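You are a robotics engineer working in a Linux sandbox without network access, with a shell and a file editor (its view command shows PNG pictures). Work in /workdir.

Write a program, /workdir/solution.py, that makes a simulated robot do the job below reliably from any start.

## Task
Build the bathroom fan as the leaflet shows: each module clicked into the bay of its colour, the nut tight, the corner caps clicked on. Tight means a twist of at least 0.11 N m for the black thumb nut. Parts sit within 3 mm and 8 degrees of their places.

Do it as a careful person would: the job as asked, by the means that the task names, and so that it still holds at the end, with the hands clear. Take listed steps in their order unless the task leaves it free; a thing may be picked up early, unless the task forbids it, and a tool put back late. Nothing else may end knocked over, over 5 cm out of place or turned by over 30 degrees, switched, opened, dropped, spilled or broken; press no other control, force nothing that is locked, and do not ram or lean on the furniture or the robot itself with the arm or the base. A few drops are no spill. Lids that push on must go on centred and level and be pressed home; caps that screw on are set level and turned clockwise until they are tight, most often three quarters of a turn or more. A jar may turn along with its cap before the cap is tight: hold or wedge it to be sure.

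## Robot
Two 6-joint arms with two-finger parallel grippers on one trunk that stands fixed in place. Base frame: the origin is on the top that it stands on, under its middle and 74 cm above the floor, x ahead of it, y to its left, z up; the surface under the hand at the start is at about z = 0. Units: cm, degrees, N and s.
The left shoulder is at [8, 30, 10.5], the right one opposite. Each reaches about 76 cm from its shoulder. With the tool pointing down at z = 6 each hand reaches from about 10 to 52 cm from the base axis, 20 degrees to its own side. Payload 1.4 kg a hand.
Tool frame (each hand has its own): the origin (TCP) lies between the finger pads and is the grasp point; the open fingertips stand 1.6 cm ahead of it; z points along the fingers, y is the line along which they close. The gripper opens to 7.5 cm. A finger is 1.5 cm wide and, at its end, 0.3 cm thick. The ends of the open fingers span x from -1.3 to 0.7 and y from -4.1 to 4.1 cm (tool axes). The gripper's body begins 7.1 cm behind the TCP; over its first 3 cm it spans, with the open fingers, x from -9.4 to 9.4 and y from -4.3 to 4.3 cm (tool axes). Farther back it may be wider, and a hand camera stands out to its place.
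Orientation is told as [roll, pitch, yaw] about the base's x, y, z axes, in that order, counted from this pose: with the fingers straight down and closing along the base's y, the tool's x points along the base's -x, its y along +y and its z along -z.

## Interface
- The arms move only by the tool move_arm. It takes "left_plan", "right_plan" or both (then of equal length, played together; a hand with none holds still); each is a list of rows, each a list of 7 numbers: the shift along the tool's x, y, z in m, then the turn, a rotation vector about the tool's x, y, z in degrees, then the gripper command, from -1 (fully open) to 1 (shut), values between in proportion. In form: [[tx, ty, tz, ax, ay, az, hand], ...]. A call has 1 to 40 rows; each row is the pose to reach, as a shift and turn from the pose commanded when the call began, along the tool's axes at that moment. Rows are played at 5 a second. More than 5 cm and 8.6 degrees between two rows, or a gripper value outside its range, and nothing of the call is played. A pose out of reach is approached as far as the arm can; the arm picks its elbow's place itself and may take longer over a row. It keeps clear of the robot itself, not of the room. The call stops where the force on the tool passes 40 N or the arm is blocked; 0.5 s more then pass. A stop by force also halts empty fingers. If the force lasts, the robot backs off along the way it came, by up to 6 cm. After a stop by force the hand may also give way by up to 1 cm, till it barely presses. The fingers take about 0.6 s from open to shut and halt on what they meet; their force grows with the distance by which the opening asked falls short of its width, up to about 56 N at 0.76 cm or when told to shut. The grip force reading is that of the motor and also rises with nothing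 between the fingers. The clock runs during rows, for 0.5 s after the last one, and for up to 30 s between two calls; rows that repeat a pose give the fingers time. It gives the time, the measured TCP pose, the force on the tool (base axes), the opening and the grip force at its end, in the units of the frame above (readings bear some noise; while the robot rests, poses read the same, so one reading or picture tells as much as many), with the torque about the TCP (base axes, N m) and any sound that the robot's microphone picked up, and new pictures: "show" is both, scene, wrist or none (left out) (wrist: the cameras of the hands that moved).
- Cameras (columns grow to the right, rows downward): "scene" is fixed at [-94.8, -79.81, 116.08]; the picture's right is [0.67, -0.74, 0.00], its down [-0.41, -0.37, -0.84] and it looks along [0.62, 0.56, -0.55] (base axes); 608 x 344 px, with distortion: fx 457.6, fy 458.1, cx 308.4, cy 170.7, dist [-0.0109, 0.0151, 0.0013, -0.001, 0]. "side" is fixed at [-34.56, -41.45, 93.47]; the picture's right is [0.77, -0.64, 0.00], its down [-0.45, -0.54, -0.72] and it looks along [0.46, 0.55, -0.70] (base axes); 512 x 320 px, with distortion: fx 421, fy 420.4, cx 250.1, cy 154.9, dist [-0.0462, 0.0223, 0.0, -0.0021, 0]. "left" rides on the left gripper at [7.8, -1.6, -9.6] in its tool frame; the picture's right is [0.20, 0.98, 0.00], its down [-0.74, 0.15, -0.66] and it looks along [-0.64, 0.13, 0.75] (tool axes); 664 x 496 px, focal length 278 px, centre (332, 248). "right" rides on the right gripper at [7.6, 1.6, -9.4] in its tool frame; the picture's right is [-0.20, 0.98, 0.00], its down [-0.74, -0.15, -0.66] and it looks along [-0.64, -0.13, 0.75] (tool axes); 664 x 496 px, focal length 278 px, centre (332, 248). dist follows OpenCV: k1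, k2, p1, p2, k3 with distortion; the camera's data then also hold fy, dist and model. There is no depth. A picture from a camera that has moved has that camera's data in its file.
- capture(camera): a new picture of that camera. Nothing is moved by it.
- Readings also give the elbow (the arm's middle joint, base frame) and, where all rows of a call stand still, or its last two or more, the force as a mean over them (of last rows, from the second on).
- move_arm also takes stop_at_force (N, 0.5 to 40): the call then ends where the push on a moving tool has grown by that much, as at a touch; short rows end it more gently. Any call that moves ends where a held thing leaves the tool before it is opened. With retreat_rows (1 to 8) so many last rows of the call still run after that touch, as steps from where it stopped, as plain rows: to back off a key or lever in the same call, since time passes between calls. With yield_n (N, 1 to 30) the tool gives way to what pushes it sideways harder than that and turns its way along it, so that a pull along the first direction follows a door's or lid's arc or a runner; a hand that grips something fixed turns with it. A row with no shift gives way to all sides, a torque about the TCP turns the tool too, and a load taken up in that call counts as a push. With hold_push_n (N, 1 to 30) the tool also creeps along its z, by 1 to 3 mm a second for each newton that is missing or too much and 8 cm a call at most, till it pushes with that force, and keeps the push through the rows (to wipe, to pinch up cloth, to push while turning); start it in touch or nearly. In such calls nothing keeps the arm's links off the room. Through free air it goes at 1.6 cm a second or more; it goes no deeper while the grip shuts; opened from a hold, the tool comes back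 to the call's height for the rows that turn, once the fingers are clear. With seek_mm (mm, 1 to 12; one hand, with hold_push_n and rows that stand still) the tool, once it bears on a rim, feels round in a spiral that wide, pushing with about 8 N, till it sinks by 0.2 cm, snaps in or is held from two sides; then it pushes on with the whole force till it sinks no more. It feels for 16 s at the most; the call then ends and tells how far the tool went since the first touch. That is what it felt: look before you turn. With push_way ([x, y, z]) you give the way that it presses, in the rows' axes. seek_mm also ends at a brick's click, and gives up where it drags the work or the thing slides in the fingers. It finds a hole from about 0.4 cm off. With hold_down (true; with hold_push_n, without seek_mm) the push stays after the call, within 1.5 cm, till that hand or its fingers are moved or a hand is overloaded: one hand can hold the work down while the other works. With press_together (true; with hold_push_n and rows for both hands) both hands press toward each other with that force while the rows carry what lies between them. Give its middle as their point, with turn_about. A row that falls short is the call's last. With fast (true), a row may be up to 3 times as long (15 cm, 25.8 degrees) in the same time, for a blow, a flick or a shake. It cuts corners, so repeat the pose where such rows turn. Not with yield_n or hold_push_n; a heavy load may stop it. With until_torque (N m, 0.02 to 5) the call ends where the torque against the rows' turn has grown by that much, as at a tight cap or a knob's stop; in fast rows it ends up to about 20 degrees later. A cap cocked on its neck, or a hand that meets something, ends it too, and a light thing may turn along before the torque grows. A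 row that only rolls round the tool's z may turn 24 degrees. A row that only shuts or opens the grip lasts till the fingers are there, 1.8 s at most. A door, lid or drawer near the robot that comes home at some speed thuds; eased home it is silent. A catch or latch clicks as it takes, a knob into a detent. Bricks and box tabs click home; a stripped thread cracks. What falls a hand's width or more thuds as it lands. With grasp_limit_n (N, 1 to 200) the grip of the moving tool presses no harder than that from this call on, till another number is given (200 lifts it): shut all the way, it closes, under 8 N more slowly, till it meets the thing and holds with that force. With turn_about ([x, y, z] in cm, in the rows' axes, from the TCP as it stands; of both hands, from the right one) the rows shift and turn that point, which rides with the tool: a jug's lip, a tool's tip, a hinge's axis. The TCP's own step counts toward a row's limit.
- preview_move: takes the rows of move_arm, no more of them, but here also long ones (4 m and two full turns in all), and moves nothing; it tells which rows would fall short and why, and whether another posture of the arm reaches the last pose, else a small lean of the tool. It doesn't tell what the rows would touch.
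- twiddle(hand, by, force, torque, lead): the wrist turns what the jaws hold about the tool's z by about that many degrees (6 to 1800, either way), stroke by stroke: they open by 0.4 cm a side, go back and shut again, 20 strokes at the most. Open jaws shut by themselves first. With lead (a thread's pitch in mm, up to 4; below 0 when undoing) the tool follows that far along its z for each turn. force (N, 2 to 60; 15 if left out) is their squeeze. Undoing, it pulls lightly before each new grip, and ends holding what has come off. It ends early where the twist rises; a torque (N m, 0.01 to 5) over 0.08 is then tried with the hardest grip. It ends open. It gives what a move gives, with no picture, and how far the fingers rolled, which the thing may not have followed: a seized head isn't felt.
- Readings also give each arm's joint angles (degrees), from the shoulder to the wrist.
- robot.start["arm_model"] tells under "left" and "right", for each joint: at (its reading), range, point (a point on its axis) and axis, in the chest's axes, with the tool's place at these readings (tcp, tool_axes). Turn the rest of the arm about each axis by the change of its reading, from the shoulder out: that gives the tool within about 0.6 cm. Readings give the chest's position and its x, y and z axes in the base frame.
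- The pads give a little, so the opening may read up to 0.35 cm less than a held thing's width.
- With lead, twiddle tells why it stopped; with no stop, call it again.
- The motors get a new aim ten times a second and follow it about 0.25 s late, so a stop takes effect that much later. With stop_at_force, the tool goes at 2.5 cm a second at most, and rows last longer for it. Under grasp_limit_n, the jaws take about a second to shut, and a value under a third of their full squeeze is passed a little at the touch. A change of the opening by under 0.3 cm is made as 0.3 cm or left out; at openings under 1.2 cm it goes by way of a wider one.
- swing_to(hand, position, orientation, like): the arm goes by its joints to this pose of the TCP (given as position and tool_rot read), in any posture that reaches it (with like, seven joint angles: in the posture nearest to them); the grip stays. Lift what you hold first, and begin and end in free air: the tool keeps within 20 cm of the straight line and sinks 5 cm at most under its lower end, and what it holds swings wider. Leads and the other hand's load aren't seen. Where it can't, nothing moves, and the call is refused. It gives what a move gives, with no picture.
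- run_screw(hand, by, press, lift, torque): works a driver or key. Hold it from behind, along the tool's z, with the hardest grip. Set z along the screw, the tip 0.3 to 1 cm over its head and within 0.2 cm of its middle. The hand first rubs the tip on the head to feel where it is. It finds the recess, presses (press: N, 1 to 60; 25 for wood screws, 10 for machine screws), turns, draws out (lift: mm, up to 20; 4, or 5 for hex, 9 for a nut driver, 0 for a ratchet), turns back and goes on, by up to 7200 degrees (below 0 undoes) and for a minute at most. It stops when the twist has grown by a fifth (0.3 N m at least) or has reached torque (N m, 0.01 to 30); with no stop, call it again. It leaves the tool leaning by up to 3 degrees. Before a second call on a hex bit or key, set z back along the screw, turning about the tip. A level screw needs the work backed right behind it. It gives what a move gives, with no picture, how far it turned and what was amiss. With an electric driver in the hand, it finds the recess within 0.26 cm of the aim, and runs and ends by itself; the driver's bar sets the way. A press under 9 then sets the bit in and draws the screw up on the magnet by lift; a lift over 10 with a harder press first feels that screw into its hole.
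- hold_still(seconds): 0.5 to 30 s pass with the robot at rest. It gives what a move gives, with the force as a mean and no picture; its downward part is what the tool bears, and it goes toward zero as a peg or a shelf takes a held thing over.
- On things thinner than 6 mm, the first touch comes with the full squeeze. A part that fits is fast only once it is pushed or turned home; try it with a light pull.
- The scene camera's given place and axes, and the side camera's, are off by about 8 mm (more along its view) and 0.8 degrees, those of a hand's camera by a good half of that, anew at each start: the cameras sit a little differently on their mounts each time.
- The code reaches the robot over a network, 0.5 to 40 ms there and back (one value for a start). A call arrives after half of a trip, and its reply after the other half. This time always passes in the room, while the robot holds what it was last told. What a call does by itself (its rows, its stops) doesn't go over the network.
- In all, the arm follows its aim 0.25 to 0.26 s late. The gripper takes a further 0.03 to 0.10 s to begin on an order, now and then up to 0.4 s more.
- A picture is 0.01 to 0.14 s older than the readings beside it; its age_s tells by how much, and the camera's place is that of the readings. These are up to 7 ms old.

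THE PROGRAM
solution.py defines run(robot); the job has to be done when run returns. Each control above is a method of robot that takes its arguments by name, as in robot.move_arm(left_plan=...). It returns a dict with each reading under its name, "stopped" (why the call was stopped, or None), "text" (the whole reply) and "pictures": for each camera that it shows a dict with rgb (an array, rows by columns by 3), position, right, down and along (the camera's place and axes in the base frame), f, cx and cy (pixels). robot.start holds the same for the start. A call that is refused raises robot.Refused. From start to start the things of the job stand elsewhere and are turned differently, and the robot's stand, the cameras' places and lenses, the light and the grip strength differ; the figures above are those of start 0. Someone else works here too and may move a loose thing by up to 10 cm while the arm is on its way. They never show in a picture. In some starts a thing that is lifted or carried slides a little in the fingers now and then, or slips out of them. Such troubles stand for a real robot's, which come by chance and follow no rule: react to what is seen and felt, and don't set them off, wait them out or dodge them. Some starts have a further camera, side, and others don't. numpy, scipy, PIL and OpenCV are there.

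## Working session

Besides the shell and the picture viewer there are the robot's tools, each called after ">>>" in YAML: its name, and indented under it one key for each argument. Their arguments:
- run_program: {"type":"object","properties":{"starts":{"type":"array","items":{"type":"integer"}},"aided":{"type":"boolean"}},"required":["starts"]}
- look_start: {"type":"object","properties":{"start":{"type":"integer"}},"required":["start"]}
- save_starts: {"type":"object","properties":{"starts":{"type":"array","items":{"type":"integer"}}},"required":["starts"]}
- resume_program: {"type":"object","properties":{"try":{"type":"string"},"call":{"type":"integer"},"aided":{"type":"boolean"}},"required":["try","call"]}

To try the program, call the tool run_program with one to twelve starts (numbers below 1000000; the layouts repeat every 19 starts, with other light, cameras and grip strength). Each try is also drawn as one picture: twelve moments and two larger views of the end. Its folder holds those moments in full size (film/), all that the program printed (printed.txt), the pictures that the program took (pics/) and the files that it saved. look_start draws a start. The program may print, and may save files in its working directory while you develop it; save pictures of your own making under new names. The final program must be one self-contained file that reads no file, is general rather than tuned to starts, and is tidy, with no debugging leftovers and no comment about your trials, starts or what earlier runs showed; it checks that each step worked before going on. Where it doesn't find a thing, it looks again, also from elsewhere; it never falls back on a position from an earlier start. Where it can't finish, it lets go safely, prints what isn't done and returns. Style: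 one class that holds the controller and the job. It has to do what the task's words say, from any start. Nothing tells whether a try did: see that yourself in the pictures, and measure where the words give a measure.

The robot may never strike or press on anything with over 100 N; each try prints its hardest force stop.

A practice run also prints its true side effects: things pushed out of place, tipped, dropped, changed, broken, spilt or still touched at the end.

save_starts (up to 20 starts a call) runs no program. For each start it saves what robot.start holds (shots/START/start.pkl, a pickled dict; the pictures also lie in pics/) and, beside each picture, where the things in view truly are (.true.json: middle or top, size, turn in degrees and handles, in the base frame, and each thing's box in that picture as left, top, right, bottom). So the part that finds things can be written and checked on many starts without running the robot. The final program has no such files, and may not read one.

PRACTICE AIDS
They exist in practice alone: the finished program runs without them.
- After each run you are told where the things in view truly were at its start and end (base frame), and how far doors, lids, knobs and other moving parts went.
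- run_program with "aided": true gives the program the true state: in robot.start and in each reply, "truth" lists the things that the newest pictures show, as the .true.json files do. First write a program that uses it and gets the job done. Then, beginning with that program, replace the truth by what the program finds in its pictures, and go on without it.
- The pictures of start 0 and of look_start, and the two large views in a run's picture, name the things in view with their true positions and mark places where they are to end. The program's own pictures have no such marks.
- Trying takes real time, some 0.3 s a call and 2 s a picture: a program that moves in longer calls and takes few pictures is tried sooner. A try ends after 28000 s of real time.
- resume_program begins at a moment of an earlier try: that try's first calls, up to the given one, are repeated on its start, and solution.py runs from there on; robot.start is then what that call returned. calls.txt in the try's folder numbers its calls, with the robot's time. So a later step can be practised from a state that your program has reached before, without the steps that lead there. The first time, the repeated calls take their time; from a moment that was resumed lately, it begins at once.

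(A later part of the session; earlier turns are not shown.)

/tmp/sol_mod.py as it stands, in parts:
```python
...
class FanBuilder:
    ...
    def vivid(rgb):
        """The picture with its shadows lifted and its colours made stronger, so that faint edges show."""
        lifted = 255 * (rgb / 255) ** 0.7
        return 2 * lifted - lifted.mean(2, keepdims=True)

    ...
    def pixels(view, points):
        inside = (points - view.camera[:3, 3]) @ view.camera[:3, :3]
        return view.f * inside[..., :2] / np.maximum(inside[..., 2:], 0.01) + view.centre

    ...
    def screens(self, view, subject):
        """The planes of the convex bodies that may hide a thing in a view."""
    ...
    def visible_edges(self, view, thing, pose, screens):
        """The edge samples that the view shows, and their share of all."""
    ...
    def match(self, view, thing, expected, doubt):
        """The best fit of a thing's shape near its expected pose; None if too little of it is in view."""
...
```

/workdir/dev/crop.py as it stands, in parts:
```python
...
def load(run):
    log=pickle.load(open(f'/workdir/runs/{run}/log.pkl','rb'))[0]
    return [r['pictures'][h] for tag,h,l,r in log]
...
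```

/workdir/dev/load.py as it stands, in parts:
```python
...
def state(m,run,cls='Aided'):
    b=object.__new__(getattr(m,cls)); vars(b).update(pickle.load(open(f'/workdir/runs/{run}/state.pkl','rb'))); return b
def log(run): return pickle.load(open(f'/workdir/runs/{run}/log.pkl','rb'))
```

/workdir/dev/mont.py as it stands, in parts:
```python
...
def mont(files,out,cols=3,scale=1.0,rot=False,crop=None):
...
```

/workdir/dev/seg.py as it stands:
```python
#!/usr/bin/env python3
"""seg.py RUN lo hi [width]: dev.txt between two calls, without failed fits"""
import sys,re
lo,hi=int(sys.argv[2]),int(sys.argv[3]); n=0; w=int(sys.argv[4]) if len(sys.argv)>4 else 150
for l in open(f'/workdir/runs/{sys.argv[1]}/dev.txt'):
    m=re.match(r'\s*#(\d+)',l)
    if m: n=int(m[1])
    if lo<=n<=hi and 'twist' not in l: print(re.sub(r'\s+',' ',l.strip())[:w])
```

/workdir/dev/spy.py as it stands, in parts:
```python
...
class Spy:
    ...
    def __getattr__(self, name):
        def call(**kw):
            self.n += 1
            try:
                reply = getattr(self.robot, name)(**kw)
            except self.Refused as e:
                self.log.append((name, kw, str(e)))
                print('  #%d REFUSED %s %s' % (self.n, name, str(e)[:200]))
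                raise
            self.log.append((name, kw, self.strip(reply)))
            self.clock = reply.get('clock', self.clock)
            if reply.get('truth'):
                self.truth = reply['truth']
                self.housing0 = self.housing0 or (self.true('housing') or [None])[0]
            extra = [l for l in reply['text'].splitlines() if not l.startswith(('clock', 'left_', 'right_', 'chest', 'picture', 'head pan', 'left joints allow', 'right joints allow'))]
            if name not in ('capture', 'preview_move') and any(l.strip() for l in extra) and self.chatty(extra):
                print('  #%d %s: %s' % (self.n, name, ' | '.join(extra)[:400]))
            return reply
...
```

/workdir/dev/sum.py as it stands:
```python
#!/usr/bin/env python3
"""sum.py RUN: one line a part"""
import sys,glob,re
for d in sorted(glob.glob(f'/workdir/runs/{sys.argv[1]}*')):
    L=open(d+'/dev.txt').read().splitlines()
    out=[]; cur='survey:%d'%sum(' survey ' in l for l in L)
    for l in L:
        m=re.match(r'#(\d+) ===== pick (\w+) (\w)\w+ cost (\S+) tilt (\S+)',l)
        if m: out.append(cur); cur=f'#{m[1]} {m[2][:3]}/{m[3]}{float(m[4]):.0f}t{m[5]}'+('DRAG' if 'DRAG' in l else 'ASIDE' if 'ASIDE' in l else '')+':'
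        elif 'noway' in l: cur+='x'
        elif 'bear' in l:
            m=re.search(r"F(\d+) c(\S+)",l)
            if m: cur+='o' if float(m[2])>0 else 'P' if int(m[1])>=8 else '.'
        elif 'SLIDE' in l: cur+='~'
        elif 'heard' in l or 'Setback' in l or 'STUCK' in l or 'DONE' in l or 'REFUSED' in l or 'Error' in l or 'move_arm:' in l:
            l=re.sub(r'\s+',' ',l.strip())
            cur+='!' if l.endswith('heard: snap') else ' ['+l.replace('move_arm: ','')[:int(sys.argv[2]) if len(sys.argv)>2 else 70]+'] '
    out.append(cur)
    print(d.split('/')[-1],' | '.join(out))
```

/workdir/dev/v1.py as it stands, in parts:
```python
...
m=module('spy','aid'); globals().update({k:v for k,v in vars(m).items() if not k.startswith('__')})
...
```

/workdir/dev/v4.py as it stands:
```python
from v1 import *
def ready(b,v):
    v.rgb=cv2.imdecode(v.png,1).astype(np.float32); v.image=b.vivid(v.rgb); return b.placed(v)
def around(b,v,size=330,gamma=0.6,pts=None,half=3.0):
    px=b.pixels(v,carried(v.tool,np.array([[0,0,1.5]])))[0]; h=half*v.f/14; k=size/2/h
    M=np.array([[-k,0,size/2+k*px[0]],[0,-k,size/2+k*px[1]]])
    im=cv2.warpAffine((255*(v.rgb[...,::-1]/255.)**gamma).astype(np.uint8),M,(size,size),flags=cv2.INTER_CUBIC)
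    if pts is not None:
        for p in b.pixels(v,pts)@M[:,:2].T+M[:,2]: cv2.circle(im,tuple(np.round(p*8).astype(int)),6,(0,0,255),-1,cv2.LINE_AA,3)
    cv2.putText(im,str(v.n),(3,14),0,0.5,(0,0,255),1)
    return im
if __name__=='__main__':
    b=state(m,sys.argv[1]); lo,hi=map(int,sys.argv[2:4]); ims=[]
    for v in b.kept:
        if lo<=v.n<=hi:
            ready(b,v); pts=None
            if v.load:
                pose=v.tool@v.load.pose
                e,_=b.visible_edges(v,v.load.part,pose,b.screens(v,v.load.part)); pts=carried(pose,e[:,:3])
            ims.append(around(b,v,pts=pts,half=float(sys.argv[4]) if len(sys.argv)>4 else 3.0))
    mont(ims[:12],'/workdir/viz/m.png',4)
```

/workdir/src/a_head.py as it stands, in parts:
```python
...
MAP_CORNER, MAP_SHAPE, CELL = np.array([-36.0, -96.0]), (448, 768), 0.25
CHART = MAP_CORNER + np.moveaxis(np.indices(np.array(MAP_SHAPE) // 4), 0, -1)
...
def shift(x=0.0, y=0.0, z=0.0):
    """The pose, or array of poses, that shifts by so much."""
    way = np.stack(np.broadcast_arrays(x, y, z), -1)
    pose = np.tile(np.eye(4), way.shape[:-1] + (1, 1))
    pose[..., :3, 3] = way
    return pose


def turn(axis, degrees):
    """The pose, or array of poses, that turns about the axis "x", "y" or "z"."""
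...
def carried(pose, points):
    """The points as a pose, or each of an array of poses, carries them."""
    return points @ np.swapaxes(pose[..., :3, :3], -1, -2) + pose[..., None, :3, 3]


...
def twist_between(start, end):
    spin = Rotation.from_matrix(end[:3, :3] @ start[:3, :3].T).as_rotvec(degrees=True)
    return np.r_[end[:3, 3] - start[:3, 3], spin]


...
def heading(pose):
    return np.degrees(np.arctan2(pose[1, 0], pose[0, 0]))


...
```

View /workdir/runs/038_start125/film.png

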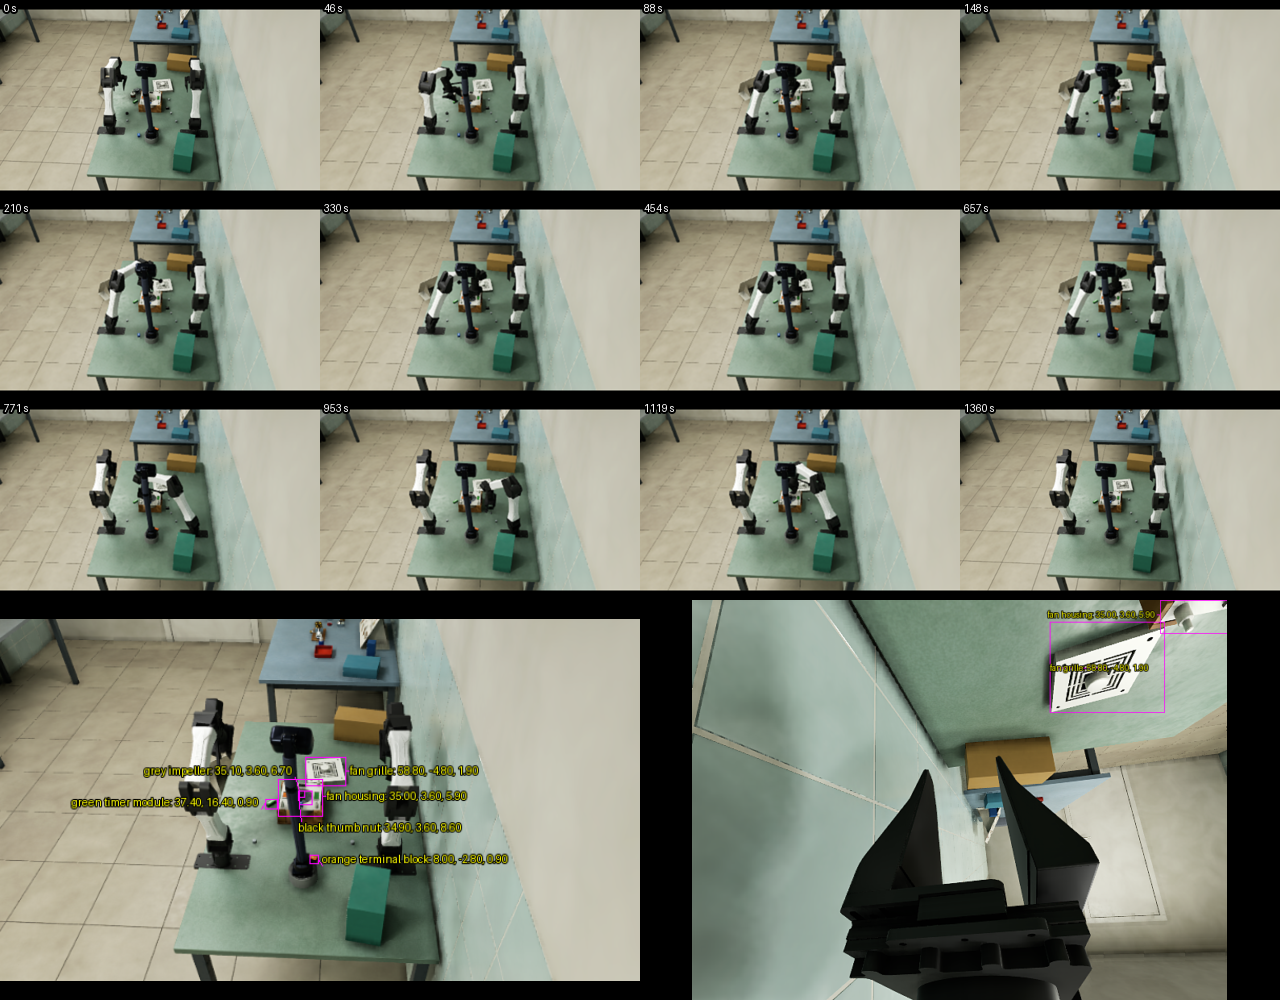

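```bash
cd /workdir; sed -i "s/'head pan', /'head pan', 'stops so far', /" dev/spy.py; sed -i "s/^    L=open(d+'\/dev.txt').read().splitlines()/    L=[l for l in open(d+'\/dev.txt').read().splitlines() if not re.search(r'stops so far: \\\\d+, the hardest at \\\\d+ N\$',l)]/" dev/sum.py; python3 dev/seg.py 038_start125 438 531 260 | grep -v "hardest at 4. N$" | grep -v "q0\.[0-5]" | cut -c1-330 | head -90
```

```text
#438 move_arm: heard: snap
#438 bear (press) F19 c0.0 Fz 17 [-0.07 0.03 -0.24 -0.26 0.34 0.08]
#441 ===== pick black right cost 4.7 tilt 20 w 3.4 t=783 [ 30.56 -10.21] -> [41.1 3.48 7.4 ]
Setback: the black part isn't where it was
#447 survey right [23. -1. 97. 81. 11. 44.] cam [ 25. -29. 25.] miss ['black']
#447 black q0.69 n35 off 0.01 0.32 0.01 -0.0 -0.0 6.5
#449 survey right [ 33. 7. 103. 67. 8. 32.] cam [ 25. -23. 19.] miss ['black']
#449 black q0.69 n35 off -0.08 0.23 0.00 -0.0 0.0 -23.1
#451 survey right [27. 16. 98. 54. 18. 43.] cam [ 33. -22. 14.] miss ['black']
#451 black q0.69 n35 off -0.06 -0.76 0.02 0.0 -0.2 5.0
#451 black q0.69 n35 off -0.06 -0.77 0.02 -0.0 -0.2 -24.9
#451 black q0.71 n36 off -0.06 -0.76 0.02 0.0 -0.2 34.8
#453 survey right [ 15. -23. 112. 82. -15. 6.] cam [ 12. -30. 26.] miss ['black']
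#455 survey right [34. 15. 74. 79. 7. 33.] cam [ 30. -20. 26.] miss ['black']
#455 black q0.73 n37 off 0.04 -1.09 0.00 0.0 0.1 8.2
#455 black q0.69 n35 off 0.03 -1.07 -0.01 0.0 0.2 -24.1
#455 black q0.63 n32 off 0.04 -1.07 -0.01 0.0 0.1 34.1
#457 survey right [ 60. 52. 34. 69. 19. -80.] cam [20. 20. 25.] miss ['black']
#459 survey right [ 93. 27. 57. 78. 15. -107.] cam [-8. 15. 33.] miss ['black']
#459 black q0.65 n24 off 0.96 -0.72 0.07 -0.0 0.0 3.5
#461 survey right [ 69. 28. 78. 43. 17. -88.] cam [10. 17. 24.] miss ['black']
#464 survey right [ -0. -22. 108. 81. -22. -109.] cam [ 32. -22. 26.] miss ['black']
#464 black q0.62 n10 off 0.50 1.57 -0.11 -0.0 -0.0 -1.7
#464 black q0.60 n12 off -0.42 1.95 -0.21 -0.0 0.0 33.1
#464 black q0.69 n11 off 0.54 1.57 -0.11 -0.0 0.0 22.6
#464 black q0.65 n33 off -1.77 1.11 0.05 -0.0 -0.0 13.2
#464 black q0.63 n17 off 2.67 -0.85 -0.02 0.0 0.0 27.7
#464 black q0.64 n18 off 2.66 -0.85 -0.01 0.0 0.0 -1.0
#464 black q0.64 n18 off 2.65 -0.85 -0.01 0.0 -0.0 -29.3
#466 move_arm: stops so far: 1, the hardest at 40 N | stopped in row 9 (right hand): the force on the tool passed its limit at 40 N (the readings are from after the stop); the commanded pose is now the measured one
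Setback: the arm was stopped on its way
#468 survey right [ -6. 43. 37. 81. -10. 0.] cam [ 42. -33. 23.] miss ['black']
#470 survey right [36. 39. 35. 75. 1. 21.] cam [ 38. -10. 25.] miss ['black']
#472 move_arm: stops so far: 2, the hardest at 45 N | stopped in row 13 (right hand): the force on the tool passed its limit at 45 N (the readings are from after the stop); the commanded pose is now the measured one
Setback: the arm was stopped on its way
#474 survey right [ 81. -17. 110. 83. 21. 31.] cam [ 10. -22. 25.] miss ['black']
#476 survey right [ 63. 28. 69. 60. 5. 104.] cam [38. 6. 23.] miss ['black']
#478 survey right [ -0. -19. 126. 64. -8. 106.] cam [ 28. -43. 23.] miss ['black']
#478 black q0.62 n16 off 2.37 -0.23 0.18 -0.0 0.0 -29.0
#478 black q0.60 n21 off -1.68 0.33 -0.01 -0.1 -0.0 0.4
#478 black q0.66 n21 off 1.97 0.31 0.06 -0.0 0.0 -29.6
#478 black q0.67 n16 off -2.70 -0.52 -0.30 -0.1 -0.0 0.6
#478 black q0.62 n15 off -1.56 -0.52 -0.14 -0.0 -0.0 -28.4
#478 black q0.75 n18 off 0.39 0.03 0.06 -0.1 -0.0 29.8
#478 black q0.65 n20 off -1.86 0.03 -0.08 -0.1 -0.0 0.1
#478 black q0.79 n15 off 2.15 0.02 0.27 -0.0 0.0 -30.3
#478 black q0.67 n16 off -2.70 -0.52 -0.30 -0.1 -0.0 30.0
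#480 survey right [ 51. 30. 71. 70. -24. 43.] cam [ 34. -11. 23.] miss ['black']
#480 black q0.81 n42 off 0.10 0.01 -0.04 -0.1 0.5 7.0
#480 black q0.79 n41 off 0.10 0.00 -0.04 -0.1 0.5 -22.8
#480 black q0.83 n43 off 0.10 0.00 -0.04 -0.1 0.4 36.9
#483 black q0.92 n47 off 0.02 -0.00 -0.08 0.0 0.0 -0.8
#480 ===== pick black right cost 4.7 tilt 20 w 4.5 t=894 [ 30.85 -10.25] -> [41.1 3.48 7.4 ]
#486 black q0.70 n23 off 0.24 0.67 0.05 -0.1 -0.0 -3.9
#487 black q0.62 n21 off 0.07 -0.06 0.01 -0.0 0.0 -6.7
#488 black q0.60 n21 off -0.15 -0.07 -0.01 -0.0 -0.0 -7.5
Setback: the fingers didn't get hold of the black part
#494 survey right [ 24. -5. 95. 76. 13. -70.] cam [23. -8. 31.] miss ['black']
#494 black q0.67 n34 off 0.14 -0.02 -0.03 -0.1 0.0 23.8
#494 black q0.71 n36 off -0.58 0.06 -0.02 -0.0 0.0 -5.9
#494 black q0.71 n36 off -0.58 0.06 -0.02 -0.0 0.0 -35.5
#496 survey right [ 13. 10. 104. 67. 3. -54.] cam [ 28. -14. 19.] miss ['black']
#496 black q0.63 n22 off -0.02 -0.04 0.03 0.0 0.1 -3.9
#496 black q0.63 n22 off -0.02 -0.06 0.03 0.0 0.1 -33.7
#496 black q0.77 n23 off -0.49 0.06 -0.07 0.1 -0.0 24.8
#496 black q0.73 n22 off -0.49 0.06 -0.07 0.1 -0.0 -5.0
#496 black q0.74 n23 off -0.49 0.06 -0.07 0.1 -0.0 -34.8
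#496 black q0.76 n25 off -0.01 0.07 0.03 0.0 0.1 26.2
#498 survey right [-10. 26. 81. 55. -3. -35.] cam [ 41. -28. 17.] miss ['black']
#500 survey right [ 32. 6. 91. 81. 17. -50.] cam [20. -8. 29.] miss ['black']
#500 black q0.61 n31 off -0.67 -0.61 -0.02 -0.0 0.0 -5.3
#500 black q0.63 n32 off -0.67 -0.62 -0.02 -0.0 -0.0 -34.7
#500 black q0.82 n42 off -0.64 -0.08 -0.03 -0.0 -0.0 23.9
#500 black q0.69 n35 off -0.10 -0.13 -0.03 -0.1 0.0 -5.8
#500 black q0.84 n43 off -0.64 -0.08 -0.03 -0.0 -0.0 -35.3
#500 black q0.61 n31 off -0.67 -0.62 -0.02 -0.0 0.0 24.2
#503 black q0.79 n37 off 0.72 -0.10 0.11 -0.0 -0.0 1.2
#500 ===== pick black right cost 7.3 tilt 20 w 3.4 t=943 [ 30.61 -11.08] -> [41.1 3.48 7.4 ]
Setback: the fingers didn't get hold of the black part
#514 survey right [ 10. -18. 105. 81. 17. -49.] cam [ 17. -16. 31.] miss ['black']
#514 black q0.96 n49 off -0.15 -0.02 -0.05 -0.1 -0.1 6.0
#514 black q0.96 n49 off -0.15 -0.02 -0.05 -0.1 -0.1 -23.6
#514 black q0.98 n51 off -0.15 -0.02 -0.04 0.0 -0.1 -52.9
#514 black q0.96 n49 off -0.15 -0.02 -0.05 -0.1 -0.1 35.7
#518 black q0.90 n46 off -0.09 -0.02 0.00 -0.0 0.1 -0.8
#514 ===== pick black right cost 7.6 tilt 20 w 3.4 t=969 [ 31.1 -12.77] -> [41.1 3.48 7.4 ]
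#523 black q0.69 n35 off -0.72 -0.28 -0.07 0.0 -0.1 -4.9
#525 black q0.72 n18 off 0.07 -0.14 0.67 0.4 0.3 -0.4
#529 bear black h0.15 F2 c0.0 -> Fz 14 at [-0.85 -1.61 0.98] None
#530 rim correction [-0.56 -0.11 0.7 ]
```

```bash
cd /workdir/dev; cat pic.py; python3 seg.py 038_start125 441 446 200; ls ../runs/038_start125/pics | grep png | sed -n '95,135p' | tr '\n' ' '; python3 pic.py 038_start125:444,451,455,486,523,525 0.7
```

```text
"""pic.py RUN:n,n RUN:n [scale] -> viz/m.png"""
from v4 import *
ims=[]; sc=0.7
for a in sys.argv[1:]:
    if ':' not in a: sc=float(a); continue
    run,ns=a.split(':'); ns=list(map(int,ns.split(',')))
    b=state(m,run)
    for v in b.kept:
        if v.n in ns:
            im=cv2.imdecode(v.png,1)[...,::-1].copy(); im=im[::-1,::-1].copy(); cv2.putText(im,str(v.n),(5,20),0,0.7,(0,0,255),2); ims.append(cv2.resize(im,None,fx=sc,fy=sc))
    del b
mont(ims[:9],'/workdir/viz/m.png',3)
#444 black q0.43 n22 off 0.34 -1.19 -0.07 -0.0 -0.0 -6.8
#444 black q0.49 n25 off 0.30 -1.04 0.02 0.0 -0.0 -6.3
#441 ===== pick black right cost 4.7 tilt 20 w 3.4 t=783 [ 30.56 -10.21] -> [41.1 3.48 7.4 ]
Setback: the black part isn't where it was
578_right.png 580_right.png 582_right.png 586_right.png 588_right.png 589_right.png 590_right.png 591_right.png 595_right.png 596_right.png 597_right.png 598_right.png 599_right.png 604_right.png 605_right.png 606_right.png 607_right.png 608_right.png 612_right.png 613_right.png 614_right.png 615_right.png 617_right.png 621_right.png 622_right.png 623_right.png 624_right.png 625_right.png 633_right.png 641_right.png 643_right.png 646_right.png 649_right.png 650_right.png 651_right.png 657_right.png 660_right.png 663_right.png 664_right.png 666_right.png 672_right.png 
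```

View /workdir/viz/m.png

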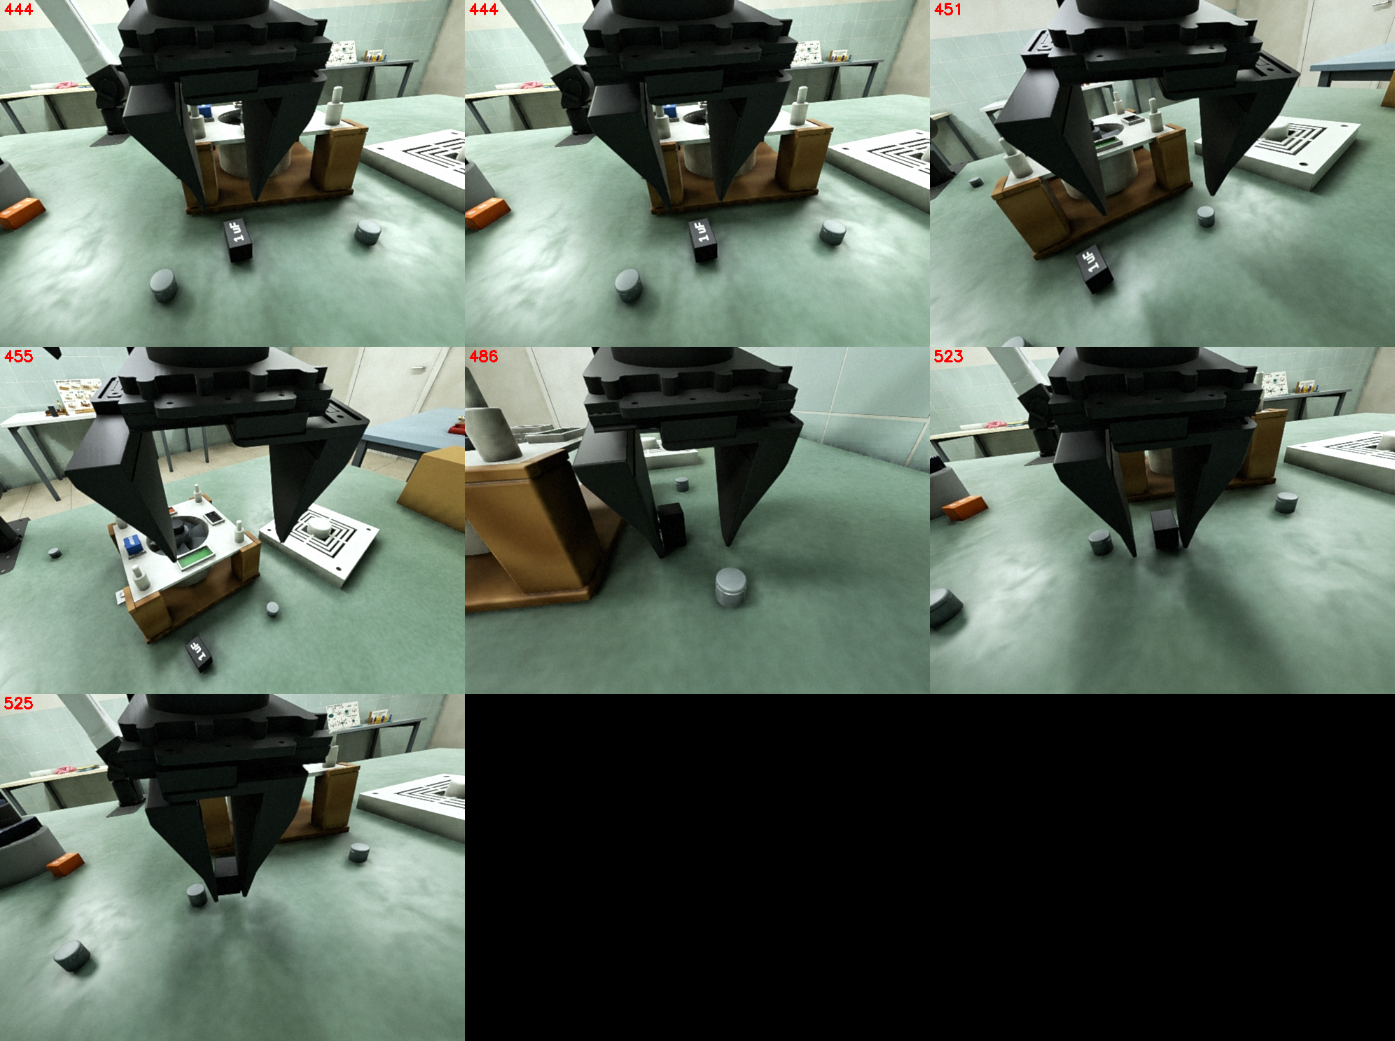

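```bash
cd /workdir/dev; cat v4.py | head -60; cat > v12.py <<'EOF'
"""v12.py RUN KIND x,y,yaw n,n,n : overlays the true pose (red) and the fit (green)"""
from v4 import *
run,kind=sys.argv[1:3]; x,y,yaw=map(float,sys.argv[3].split(',')); ns=list(map(int,sys.argv[4].split(',')))
b=state(m,run); ims=[]
print(b.housing.pose[:3,3],heading(b.housing.pose))
for arm in b.arms: print(arm.name,b.estimate[arm.unknowns].round(2))
for v in b.kept:
    if v.n in ns:
        ns.remove(v.n)
        v=Record(**vars(v)); v.rgb=cv2.imdecode(v.png,1).astype(np.float32); v.image=b.vivid(v.rgb)
        part=Record(kind=kind,pose=shift(x,y)@turn('z',yaw),fitted=False)
        fit=b.match(v,part,part.pose,np.diag([.5,.5,.5,.5,.5,8])**2)
        print(v.n,fit.quality,twist_between(part.pose,fit.pose).round(2))
        c=b.pixels(v,part.pose[None,:3,3]+[0,0,1])[0]; h=4*v.f/np.linalg.norm(part.pose[:3,3]-v.camera[:3,3]); k=200/h
        im=cv2.warpAffine(np.clip(v.image[...,::-1],0,255).astype(np.uint8),np.array([[-k,0,200+k*c[0]],[0,-k,200+k*c[1]]]),(400,400),flags=cv2.INTER_CUBIC)
        for pose,col in ((part.pose,(0,0,255)),(fit.pose,(0,255,0))):
            e,_=b.visible_edges(v,part,pose,b.screens(v,part))
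            for p in b.pixels(v,carried(pose,e[:,:3])): cv2.circle(im,tuple((200+k*(c-p)).round().astype(int)),1,col,-1)
        ims.append(im)
mont(ims,'/workdir/viz/m.png',3)
EOF
python3 v12.py 038_start125 black 30.8,-10.2,7 444,447,451,455,480,483
```

```text
from v1 import *
def ready(b,v):
    v.rgb=cv2.imdecode(v.png,1).astype(np.float32); v.image=b.vivid(v.rgb); return b.placed(v)
def around(b,v,size=330,gamma=0.6,pts=None,half=3.0):
    px=b.pixels(v,carried(v.tool,np.array([[0,0,1.5]])))[0]; h=half*v.f/14; k=size/2/h
    M=np.array([[-k,0,size/2+k*px[0]],[0,-k,size/2+k*px[1]]])
    im=cv2.warpAffine((255*(v.rgb[...,::-1]/255.)**gamma).astype(np.uint8),M,(size,size),flags=cv2.INTER_CUBIC)
    if pts is not None:
        for p in b.pixels(v,pts)@M[:,:2].T+M[:,2]: cv2.circle(im,tuple(np.round(p*8).astype(int)),6,(0,0,255),-1,cv2.LINE_AA,3)
    cv2.putText(im,str(v.n),(3,14),0,0.5,(0,0,255),1)
    return im
if __name__=='__main__':
    b=state(m,sys.argv[1]); lo,hi=map(int,sys.argv[2:4]); ims=[]
    for v in b.kept:
        if lo<=v.n<=hi:
            ready(b,v); pts=None
            if v.load:
                pose=v.tool@v.load.pose
                e,_=b.visible_edges(v,v.load.part,pose,b.screens(v,v.load.part)); pts=carried(pose,e[:,:3])
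            ims.append(around(b,v,pts=pts,half=float(sys.argv[4]) if len(sys.argv)>4 else 3.0))
    mont(ims[:12],'/workdir/viz/m.png',4)
[34.97  3.5   0.  ] 179.92519027257006
left [ 0.72  0.36 -0.26  0.32 -0.75  0.54  0.39  0.16  1.52 -2.4   0.03  0.08 -0.03  0.48  0.22 -0.14  0.28 -0.25 -0.08  0.16]
right [ 0.54  0.04 -0.13 -0.53 -0.62 -0.13 -0.08  0.36  1.04  0.2   0.07  0.31  0.18  0.24 -0.19 -0.27 -0.8   0.16  0.05  0.13]
#444 black q0.49 n25 off 0.13 -0.85 -0.49 0.0 -0.0 -10.0
444 0.49019607843137253 [ 0.13 -0.85 -0.49  0.01 -0.   -9.95]
#447 black q0.67 n34 off -0.03 -0.20 -0.03 -0.0 0.0 -0.4
447 0.6666666666666666 [-0.03 -0.2  -0.03 -0.02  0.   -0.41]
#451 black q0.57 n29 off 0.13 -1.18 -0.17 0.0 -0.3 -2.8
451 0.5686274509803921 [ 0.13 -1.18 -0.17  0.01 -0.34 -2.78]
#455 black q0.78 n40 off -0.14 -0.10 0.42 -0.0 0.1 -0.1
455 0.7843137254901961 [-0.14 -0.1   0.42 -0.04  0.13 -0.07]
#480 black q0.81 n42 off 0.01 -0.05 -0.31 -0.1 0.8 0.0
480 0.8076923076923077 [ 0.01 -0.05 -0.31 -0.08  0.84  0.04]
#483 black q0.90 n46 off 0.32 -0.05 -0.33 -0.0 -0.0 -0.6
483 0.9019607843137255 [ 0.32 -0.05 -0.33 -0.03 -0.   -0.62]
```

View /workdir/viz/m.png

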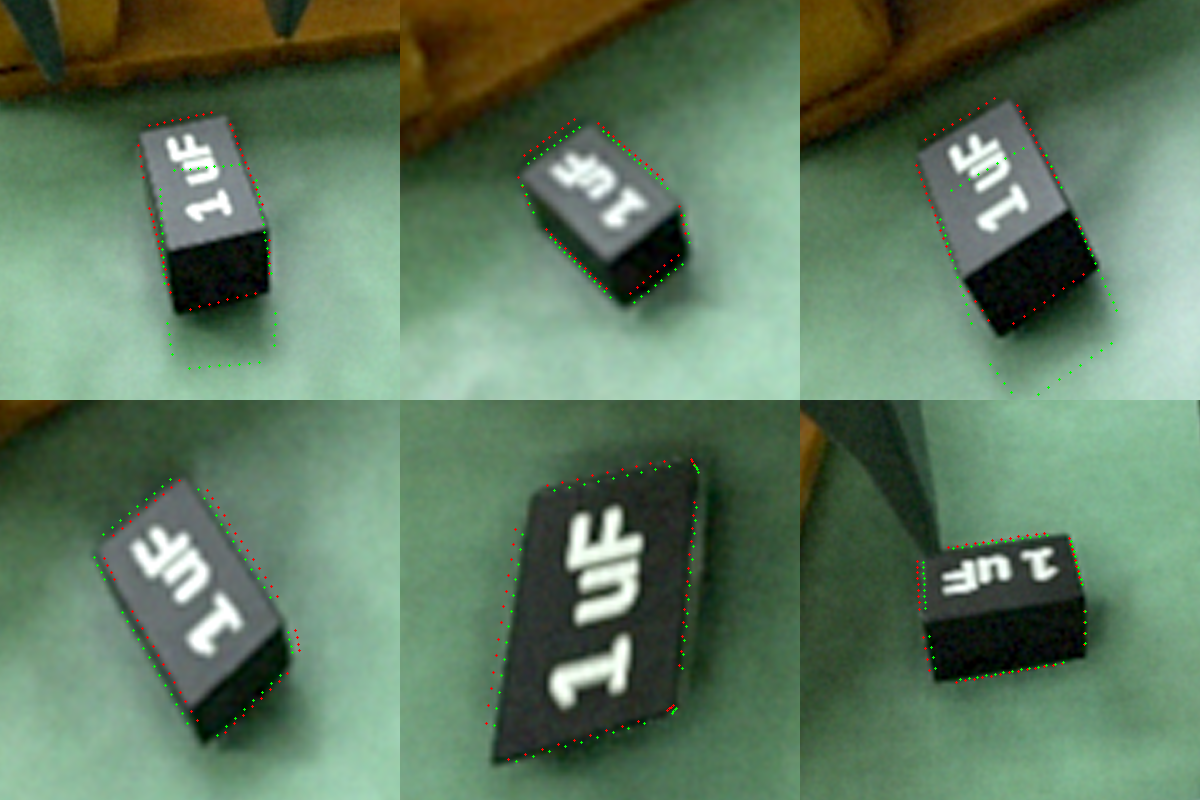

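```bash
cd /workdir/dev; cat > rd.py <<'EOF'
"""rd.py RUN lo hi arm: readings"""
import pickle,sys,numpy as np
log=pickle.load(open(f'/workdir/runs/{sys.argv[1]}/log.pkl','rb')); a=sys.argv[4]
for n in range(int(sys.argv[2]),int(sys.argv[3])+1):
    name,kw,r=log[n]
    if isinstance(r,str) or a+'_position' not in r: print(n,name); continue
    print(n,name,len(kw.get(a+'_plan',[])),r[a+'_position'],r[a+'_tool_rot'],'F',r[a+'_force'],'w',r[a+'_width'],'J',[round(x) for x in r[a+'_joint angles']],'el',r[a+'_elbow'],r['stopped'] or '')
EOF
python3 rd.py 038_start125 464 490 right | cut -c1-230; python3 pic.py 038_start125:464,468,470,478,483,486 0.7
```

```text
464 move_arm 3 [29.21, -32.55, 19.08] [20.1, -15.8, -114.8] F [1.6, 1.2, 2.1] w 7.5 J [0, -22, 0, 108, 80, 112, 109] el [-1.7, -29.9, 35.01] 
465 preview_move
466 move_arm 9 [50.22, -37.31, 10.59] [16.1, -31.0, -76.2] F [1.4, 1.0, -0.3] w 7.5 J [-6, 18, 0, 91, 43, 112, 60] el [16.3, -31.09, 35.52] stopped in row 9 (right hand): the force on the tool passed its limit at 40 N (the reading
467 preview_move
468 move_arm 11 [52.39, -37.51, 16.15] [-9.8, -19.5, -5.4] F [-9.9, 1.8, -5.8] w 7.5 J [-6, 43, 0, 36, 81, 100, 0] el [25.99, -31.99, 29.81] 
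469 preview_move
470 move_arm 11 [46.73, -1.75, 20.26] [-10.8, -28.8, 59.8] F [3.3, 2.5, 1.7] w 7.5 J [36, 40, 0, 35, 75, 89, -20] el [21.19, -18.91, 30.9] 
471 preview_move
472 move_arm 19 [40.98, -35.5, 26.25] [-31.0, -26.3, 68.3] F [-0.9, 0.8, -1.8] w 7.5 J [-10, -6, 0, 86, 63, 75, -66] el [5.01, -29.8, 36.7] stopped in row 13 (right hand): the force on the tool passed its limit at 45 N (the readin
473 preview_move
474 move_arm 14 [5.04, -12.46, 16.63] [15.8, -14.4, 110.6] F [1.7, 1.1, 1.4] w 7.5 J [81, -17, 0, 110, 83, 69, -31] el [5.1, -35.58, 35.8] 
475 preview_move
476 move_arm 12 [31.2, 13.13, 14.59] [-23.1, 0.6, 168.1] F [-3.6, -4.4, -2.4] w 7.5 J [63, 28, 0, 69, 60, 85, -104] el [12.6, -17.1, 33.81] 
477 preview_move
478 move_arm 16 [29.49, -36.73, 11.42] [-6.9, 10.6, 104.2] F [2.1, 11.2, 3.8] w 7.5 J [0, -19, 0, 126, 64, 98, -106] el [-0.71, -30.0, 35.4] 
479 preview_move
480 move_arm 11 [38.97, -4.05, 13.23] [-24.8, 8.6, 90.2] F [-2.4, -3.2, -1.9] w 7.5 J [51, 30, 0, 71, 70, 114, -43] el [15.49, -18.09, 33.39] 
481 move_arm 2 [38.99, -4.03, 13.24] [-24.8, 8.6, 90.2] F [-2.3, -3.5, -1.8] w 4.5 J [51, 30, 0, 70, 70, 114, -43] el [15.49, -18.09, 33.39] 
482 preview_move
483 move_arm 28 [29.42, -11.23, 5.76] [-1.5, -18.3, 6.9] F [3.1, 2.8, 0.4] w 4.5 J [40, 3, 0, 117, 46, 101, 32] el [8.41, -27.9, 36.91] 
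484 move_arm 3 [29.49, -11.11, 4.83] [-0.8, -19.1, 6.2] F [-1.1, 0.5, 1.1] w 4.5 J [40, 3, 0, 119, 43, 101, 33] el [8.41, -27.9, 36.91] 
485 move_arm 2 [29.42, -11.14, 3.63] [-0.7, -19.2, 6.2] F [0.2, 0.9, 2.4] w 4.5 J [41, 3, 0, 121, 40, 101, 33] el [8.72, -27.69, 36.89] 
486 move_arm 10 [29.23, -11.13, 2.02] [-0.3, -18.7, 5.7] F [-0.3, -0.5, 0.4] w 4.5 J [40, 5, 0, 124, 36, 101, 33] el [9.1, -27.3, 36.8] 
487 move_arm 11 [29.4, -10.76, 2.06] [-1.2, -18.5, 1.9] F [-0.7, -1.2, 0.8] w 4.5 J [41, 6, 0, 122, 38, 103, 38] el [9.72, -26.79, 36.69] 
488 move_arm 12 [29.61, -10.56, 2.04] [-1.0, -18.9, -4.9] F [-0.9, 0.1, 0.5] w 4.5 J [42, 7, 0, 121, 40, 104, 45] el [9.99, -26.51, 36.7] 
489 move_arm 2 [29.61, -10.57, 2.04] [-1.0, -18.9, -4.9] F [0.2, 0.5, 0.4] w 1.63 J [42, 7, 0, 121, 40, 104, 45] el [9.99, -26.51, 36.7] 
490 move_arm 2 [29.61, -10.57, 2.05] [-1.0, -18.9, -4.9] F [-0.7, 0.0, -0.3] w 4.23 J [42, 7, 0, 121, 40, 104, 45] el [9.99, -26.51, 36.7] 
```

View /workdir/viz/m.png

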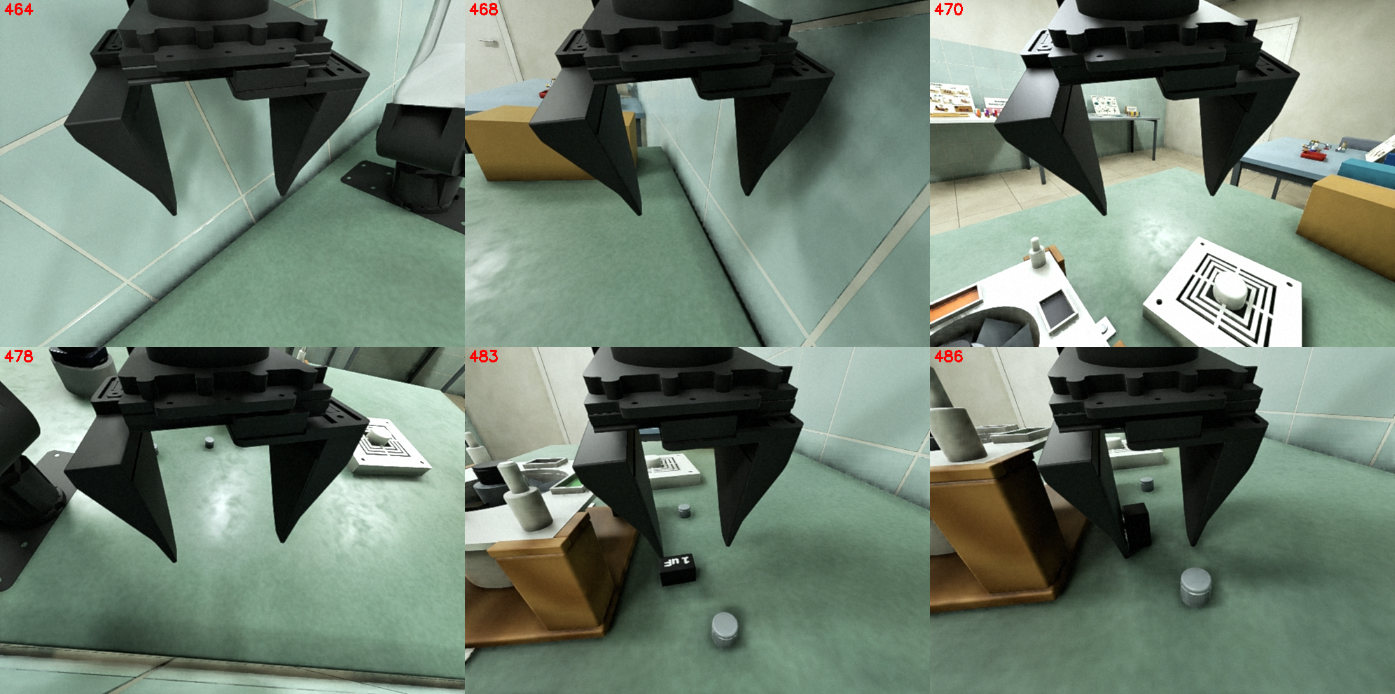

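```bash
cd /workdir; cat src/d_chart.py; grep -l "held" runs/*/dev.txt | wc -l; grep -H "stopped in row" runs/0[23]*/dev.txt | cut -c1-210 | head -20; ls dev/v*.py; head -30 dev/v9.py dev/v10.py dev/v11.py | cut -c1-200 | head -80
```

```text
    # ------------------------------------------------------------------ charting the table

    def overhead(self, view, layers, height, step=1):
        """A picture, or layers made from it, as it falls on the map at that height; zero outside of it."""
        size = step * CELL
        to_world = np.array([[0, size, MAP_CORNER[0]], [size, 0, MAP_CORNER[1]], [0, 0, height], [0, 0, 1]])
        lens = np.array([[view.f, 0, view.centre[0]], [0, view.f, view.centre[1]], [0, 0, 1]])
        mapping = lens @ np.linalg.inv(view.camera)[:3] @ to_world
        rows, columns = np.indices([count // step for count in MAP_SHAPE], np.float32)
        x, y, depth = np.float32(mapping[:, 0, None, None] * columns + mapping[:, 1, None, None] * rows
                                 + mapping[:, 2, None, None])
        x[depth < 1] = -1e4
        return cv2.remap(layers, x / np.maximum(depth, 1), y / np.maximum(depth, 1), cv2.INTER_LINEAR)

    def on_chart(self, layer, points):
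        return self.sample(np.float32(layer), (points[..., :2] - MAP_CORNER)[..., ::-1])

    def past_hand(self, view):
        """Which pixels of a view don't show the hand or its load."""
        clear = np.ones(view.rgb.shape[:2], np.uint8)
        solids = self.hand_solids(view.width) if view.arm else []
        if view.arm and view.load:
            solids += [carried(view.load.pose, block_corners(block)) for block in BLOCKS[view.load.part.kind]]
        for corners in solids:
            outline = np.clip(self.pixels(view, carried(view.tool, corners)), -1e4, 1e4).astype(np.int32)
            cv2.fillConvexPoly(clear, cv2.convexHull(outline), 0)
        return cv2.erode(clear, disc(5)) > 0

    def find_table(self, view):
        """Notes in a view which pixels show bare table: smooth patches of the tint that known table has."""
        view.tints = cv2.transform(np.log(cv2.GaussianBlur(view.rgb, (0, 0), 1.0) + 6), TINTS)
        view.clear = self.past_hand(view)
        slopes = np.dstack([cv2.Sobel(view.tints, -1, k, 1 - k, scale=1 / 8) * np.float32([1, 2, 3]) for k in (0, 1)])
        rows, columns = np.indices(view.clear.shape)
        rays = np.dstack([columns - view.centre[0], rows - view.centre[1], 0 * rows + view.f]) @ view.camera[:3, :3].T
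        rays /= np.linalg.norm(rays, axis=2, keepdims=True)
        ground = view.camera[:3, 3] - rays * view.camera[2, 3] / np.minimum(rays[..., 2:], -0.35)
        smooth = view.clear & (np.linalg.norm(slopes, axis=2) < 0.045) & (rays[..., 2] < -0.35)
        known = self.on_chart(self.table, ground) > 0.9 if view.arm else np.linalg.norm(ground - [16, 0, 0], axis=2) < 24
        known &= smooth & (np.abs(view.tints[..., 1] - 0.19) < 0.11)
        tint = np.median(view.tints[known], 0) if known.sum() > 500 else None
        if view.arm:
            if known.sum() > 15000 or view.arm.table_tint is None:
                view.arm.table_tint = tint
            tint = view.arm.table_tint
        view.table, view.table_tint = np.zeros(smooth.shape, np.float32), tint
        if tint is not None:
            bright, green, warm = np.moveaxis(view.tints - tint, 2, 0)
            alike = (smooth & (bright > -1.3) & (green + 0.25 * np.maximum(bright, 0) > -0.06) & (green < 0.2)
                     & (view.tints[..., 1] > 0.04) & (np.abs(warm) < 0.04 + np.maximum(green, 0)))
            _, patches = cv2.connectedComponents(cv2.morphologyEx(np.uint8(alike), cv2.MORPH_OPEN, disc(2)), connectivity=4)
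            sizes, overlaps, greens = (np.bincount(patches.ravel(), layer.ravel()) for layer in (alike, known, view.tints[..., 1]))
            good = (overlaps > np.clip(0.25 * sizes, 60, 2500)) | (sizes > view.f) & (greens > max(tint[1] - 0.025, 0.12) * sizes)
            view.table = np.float32(good[patches] & (patches > 0))

    def chart(self, view=None):
        """Adds a view, and works out how far it is from each place to what may stand above each level."""
        if view is not None:
            self.find_table(view)
            self.surveys.append(Record(**{**vars(view), "rgb": None, "image": None, "tints": None, "spent": True}))
        blocked = np.ones((len(LEVELS),) + CHART.shape[:2], np.uint8)
        for survey in self.surveys:
            blur = self.vagueness(self.placed(survey).arm) if survey.arm else 0.015 * survey.camera[2, 3] + 1
            for k, level in enumerate(LEVELS):
                if level < survey.camera[2, 3] - 4:
                    blocked[k:] &= 1 - cv2.erode(np.uint8(self.overhead(survey, survey.table, level, 4) > 0.7), disc(blur))
        self.table = blocked[0] == 0
        blocked &= self.block_distance(self.obstacles(), np.dstack([CHART, 0 * self.table])) > 1.5
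        for arm in self.arms:
            blocked[2:] &= np.linalg.norm(CHART - arm.base[:2, 3], axis=2) > 15
        self.margins = []
        for layer, least in zip(blocked, (0, 1.5, 3.5, 3.5)):
            layer = cv2.morphologyEx(layer, cv2.MORPH_OPEN, disc(least))
            outside, inside = (cv2.distanceTransform(mask, cv2.DIST_L2, 5) for mask in (1 - layer, layer))
            self.margins.append(np.where(layer, 0.5 - inside, outside - 0.5))

    def unexplored_distance(self, points):
        """How far points are from the unexplored parts, taken as sheer walls and as slopes like the leaflet's."""
        beside = [self.on_chart(margin, points) for margin in self.margins]
        height = points[..., 2]
        sheer = np.min([np.where((aside > 0) & (height > top), np.hypot(aside, height - top), np.maximum(aside, height - top))
                        for aside, top in zip(beside[1:], LEVELS[2:] + (np.inf,))], 0)
        return sheer, np.max([sheer, height - TALLEST, (height + 1.4 * beside[2]) / 1.72], 0)
9
runs/021_start0/dev.txt:  #62 move_arm: stopped in row 4 (left hand): the held thing left the tool; the commanded pose is now the measured one
runs/022_start5/dev.txt:  #490 move_arm: stops so far: 1 | stopped in row 17 (left hand): the arm was blocked (hand on something outside); the commanded pose is now the measured one
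runs/035_start105/dev.txt:  #515 move_arm: heard: thud | stopped in row 7 (left hand): the held thing left the tool; the commanded pose is now the measured one
runs/035_start107/dev.txt:  #94 move_arm: stopped in row 4 (left hand): the held thing left the tool; the commanded pose is now the measured one
runs/038_start125/dev.txt:  #466 move_arm: stops so far: 1, the hardest at 40 N | stopped in row 9 (right hand): the force on the tool passed its limit at 40 N (the readings are from after the stop); the comman
runs/038_start125/dev.txt:  #472 move_arm: stops so far: 2, the hardest at 45 N | stopped in row 13 (right hand): the force on the tool passed its limit at 45 N (the readings are from after the stop); the comma
dev/v1.py
dev/v10.py
dev/v11.py
dev/v12.py
dev/v2.py
dev/v3.py
dev/v4.py
dev/v5.py
dev/v6.py
dev/v7.py
dev/v8.py
dev/v9.py
==> dev/v9.py <==
from v7 import *
P=np.array([(P[k]+P[k-1])/2 for md,P,k,t in data if k is not None and 'other arm' in t])
b.margins=[np.full(CHART.shape[:2],99.)]*4
r=b.clearance(arm,P,7.5); print('other',np.percentile(np.minimum(r.fingers,r.body),[0,10,50,90,100]))
P=np.array([(P[k]+P[k-1])/2 for md,P,k,t in data if k is not None and 'other arm' not in t])
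r=b.clearance(arm,P,7.5); print('body',np.percentile(np.minimum(r.fingers,r.body),[0,10,50,90,100]))

==> dev/v10.py <==
import pickle,collections,re,sys,numpy as np
np.set_printoptions(precision=1,suppress=True,linewidth=200)
O=pickle.load(open(f'/workdir/runs/{sys.argv[1]}/probe.pkl','rb'))
g=collections.defaultdict(list)
for n,name,C,t in O:
    if t.startswith('REF'): print(t[:80]); continue
    m=re.search(r'short: row ([\d, ]+)',t); bad=set(map(int,m[1].replace(',',' ').split())) if m else set()
    for i,c in enumerate(C): g[n,name].append(np.r_[c,12+i not in bad])
for k,v in g.items():
    v=np.array(v); ok=v[v[:,-1]>0]
    print(k,len(ok),'of',len(v))
    for L in (10,20,45):
        s=ok[np.abs(ok[:,2])<=L]
        for c in s[np.argsort(-s[:,4])][:2]: print('   L%d (%d) yaw %d tilt %d lean %d world %.1f self %.1f'%(L,len(s),*c[:3],*c[4:6]),c[6:12])

==> dev/v11.py <==
from feas import *
import re,collections
b=setup(0); arm=b.arms[1]
O=pickle.load(open('/workdir/runs/029_start0/probe.pkl','rb'))
g=collections.defaultdict(list)
for tag,P,t in O:
    m_=re.search(r'\(row (\d+): the arm would meet the (\w+).*?by ([\d.]+) cm',t)
    if not m_: g[tag[0],tag[2]].append('%4s:  free      '%tag[1]); continue
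    r=int(m_[1])-1; T=b.chain(arm.base,P[r])[-1]@shift(z=1.55-float(m_[3]))
    g[tag[0],tag[2]].append('%4s:%s(%.1f,%.1f)%s'%(tag[1],m_[2][0],*T[:2,3],'*' if r<6 else ''))
for k in sorted(g): print(k,' '.join(g[k]))
```

```bash
cd /workdir/dev; cat > v13.py <<'EOF'
"""v13.py RUN n,n,.. : table masks (recomputed with the current code, replaying the surveys) and the chart"""
from v4 import *
import io,contextlib
run=sys.argv[1]; ns=list(map(int,sys.argv[2].split(',')))
b=state(m,run); ims=[]
def tile(rgb,mask,text):
    im=np.clip(rgb[...,::-1],0,255).astype(np.uint8).copy(); im[mask>0.5,2]=np.minimum(im[mask>0.5,2].astype(int)+90,255)
    im=cv2.resize(im,(464,346)); cv2.putText(im,text,(5,20),0,0.7,(0,0,255),2); return im
log=pickle.load(open(f'/workdir/runs/{run}/log.pkl','rb'))
fixed=[s for s in b.surveys if s.arm is None]
for s in fixed[:2]:
    ims.append(tile(np.zeros(s.table.shape+(3,))+80,s.table,'fixed'))
kept={v.n:v for v in b.kept if v.survey}
for s in b.surveys:
    if s.arm is not None and s.n in ns and s.n in kept:
        ims.append(tile(cv2.imdecode(kept[s.n].png,1).astype(np.float32),s.table,str(s.n)))
ch=np.uint8(sum((mg>0)*60 for mg in b.margins)); ch=cv2.resize(ch[::-1,::-1],None,fx=2.4,fy=2.4,interpolation=0)
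t=np.zeros((346,464,3),np.uint8); t[:ch.shape[0],:ch.shape[1]]=ch[...,None]
for a in b.arms:
    p=(np.array(CHART.shape[:2])-1-(a.base[:2,3]-MAP_CORNER))*2.4; cv2.circle(t,(int(p[1]),int(p[0])),5,(0,0,255),-1)
ims.append(t)
mont(ims,'/workdir/viz/m.png',3)
EOF
python3 v13.py 038_start125 0,453,464,468,478,498; ls ../runs/038_start125/pics | head -8
```

```text
000_left.json
000_left.png
000_right.json
000_right.png
000_scene.json
000_scene.png
000_side.json
000_side.png
```

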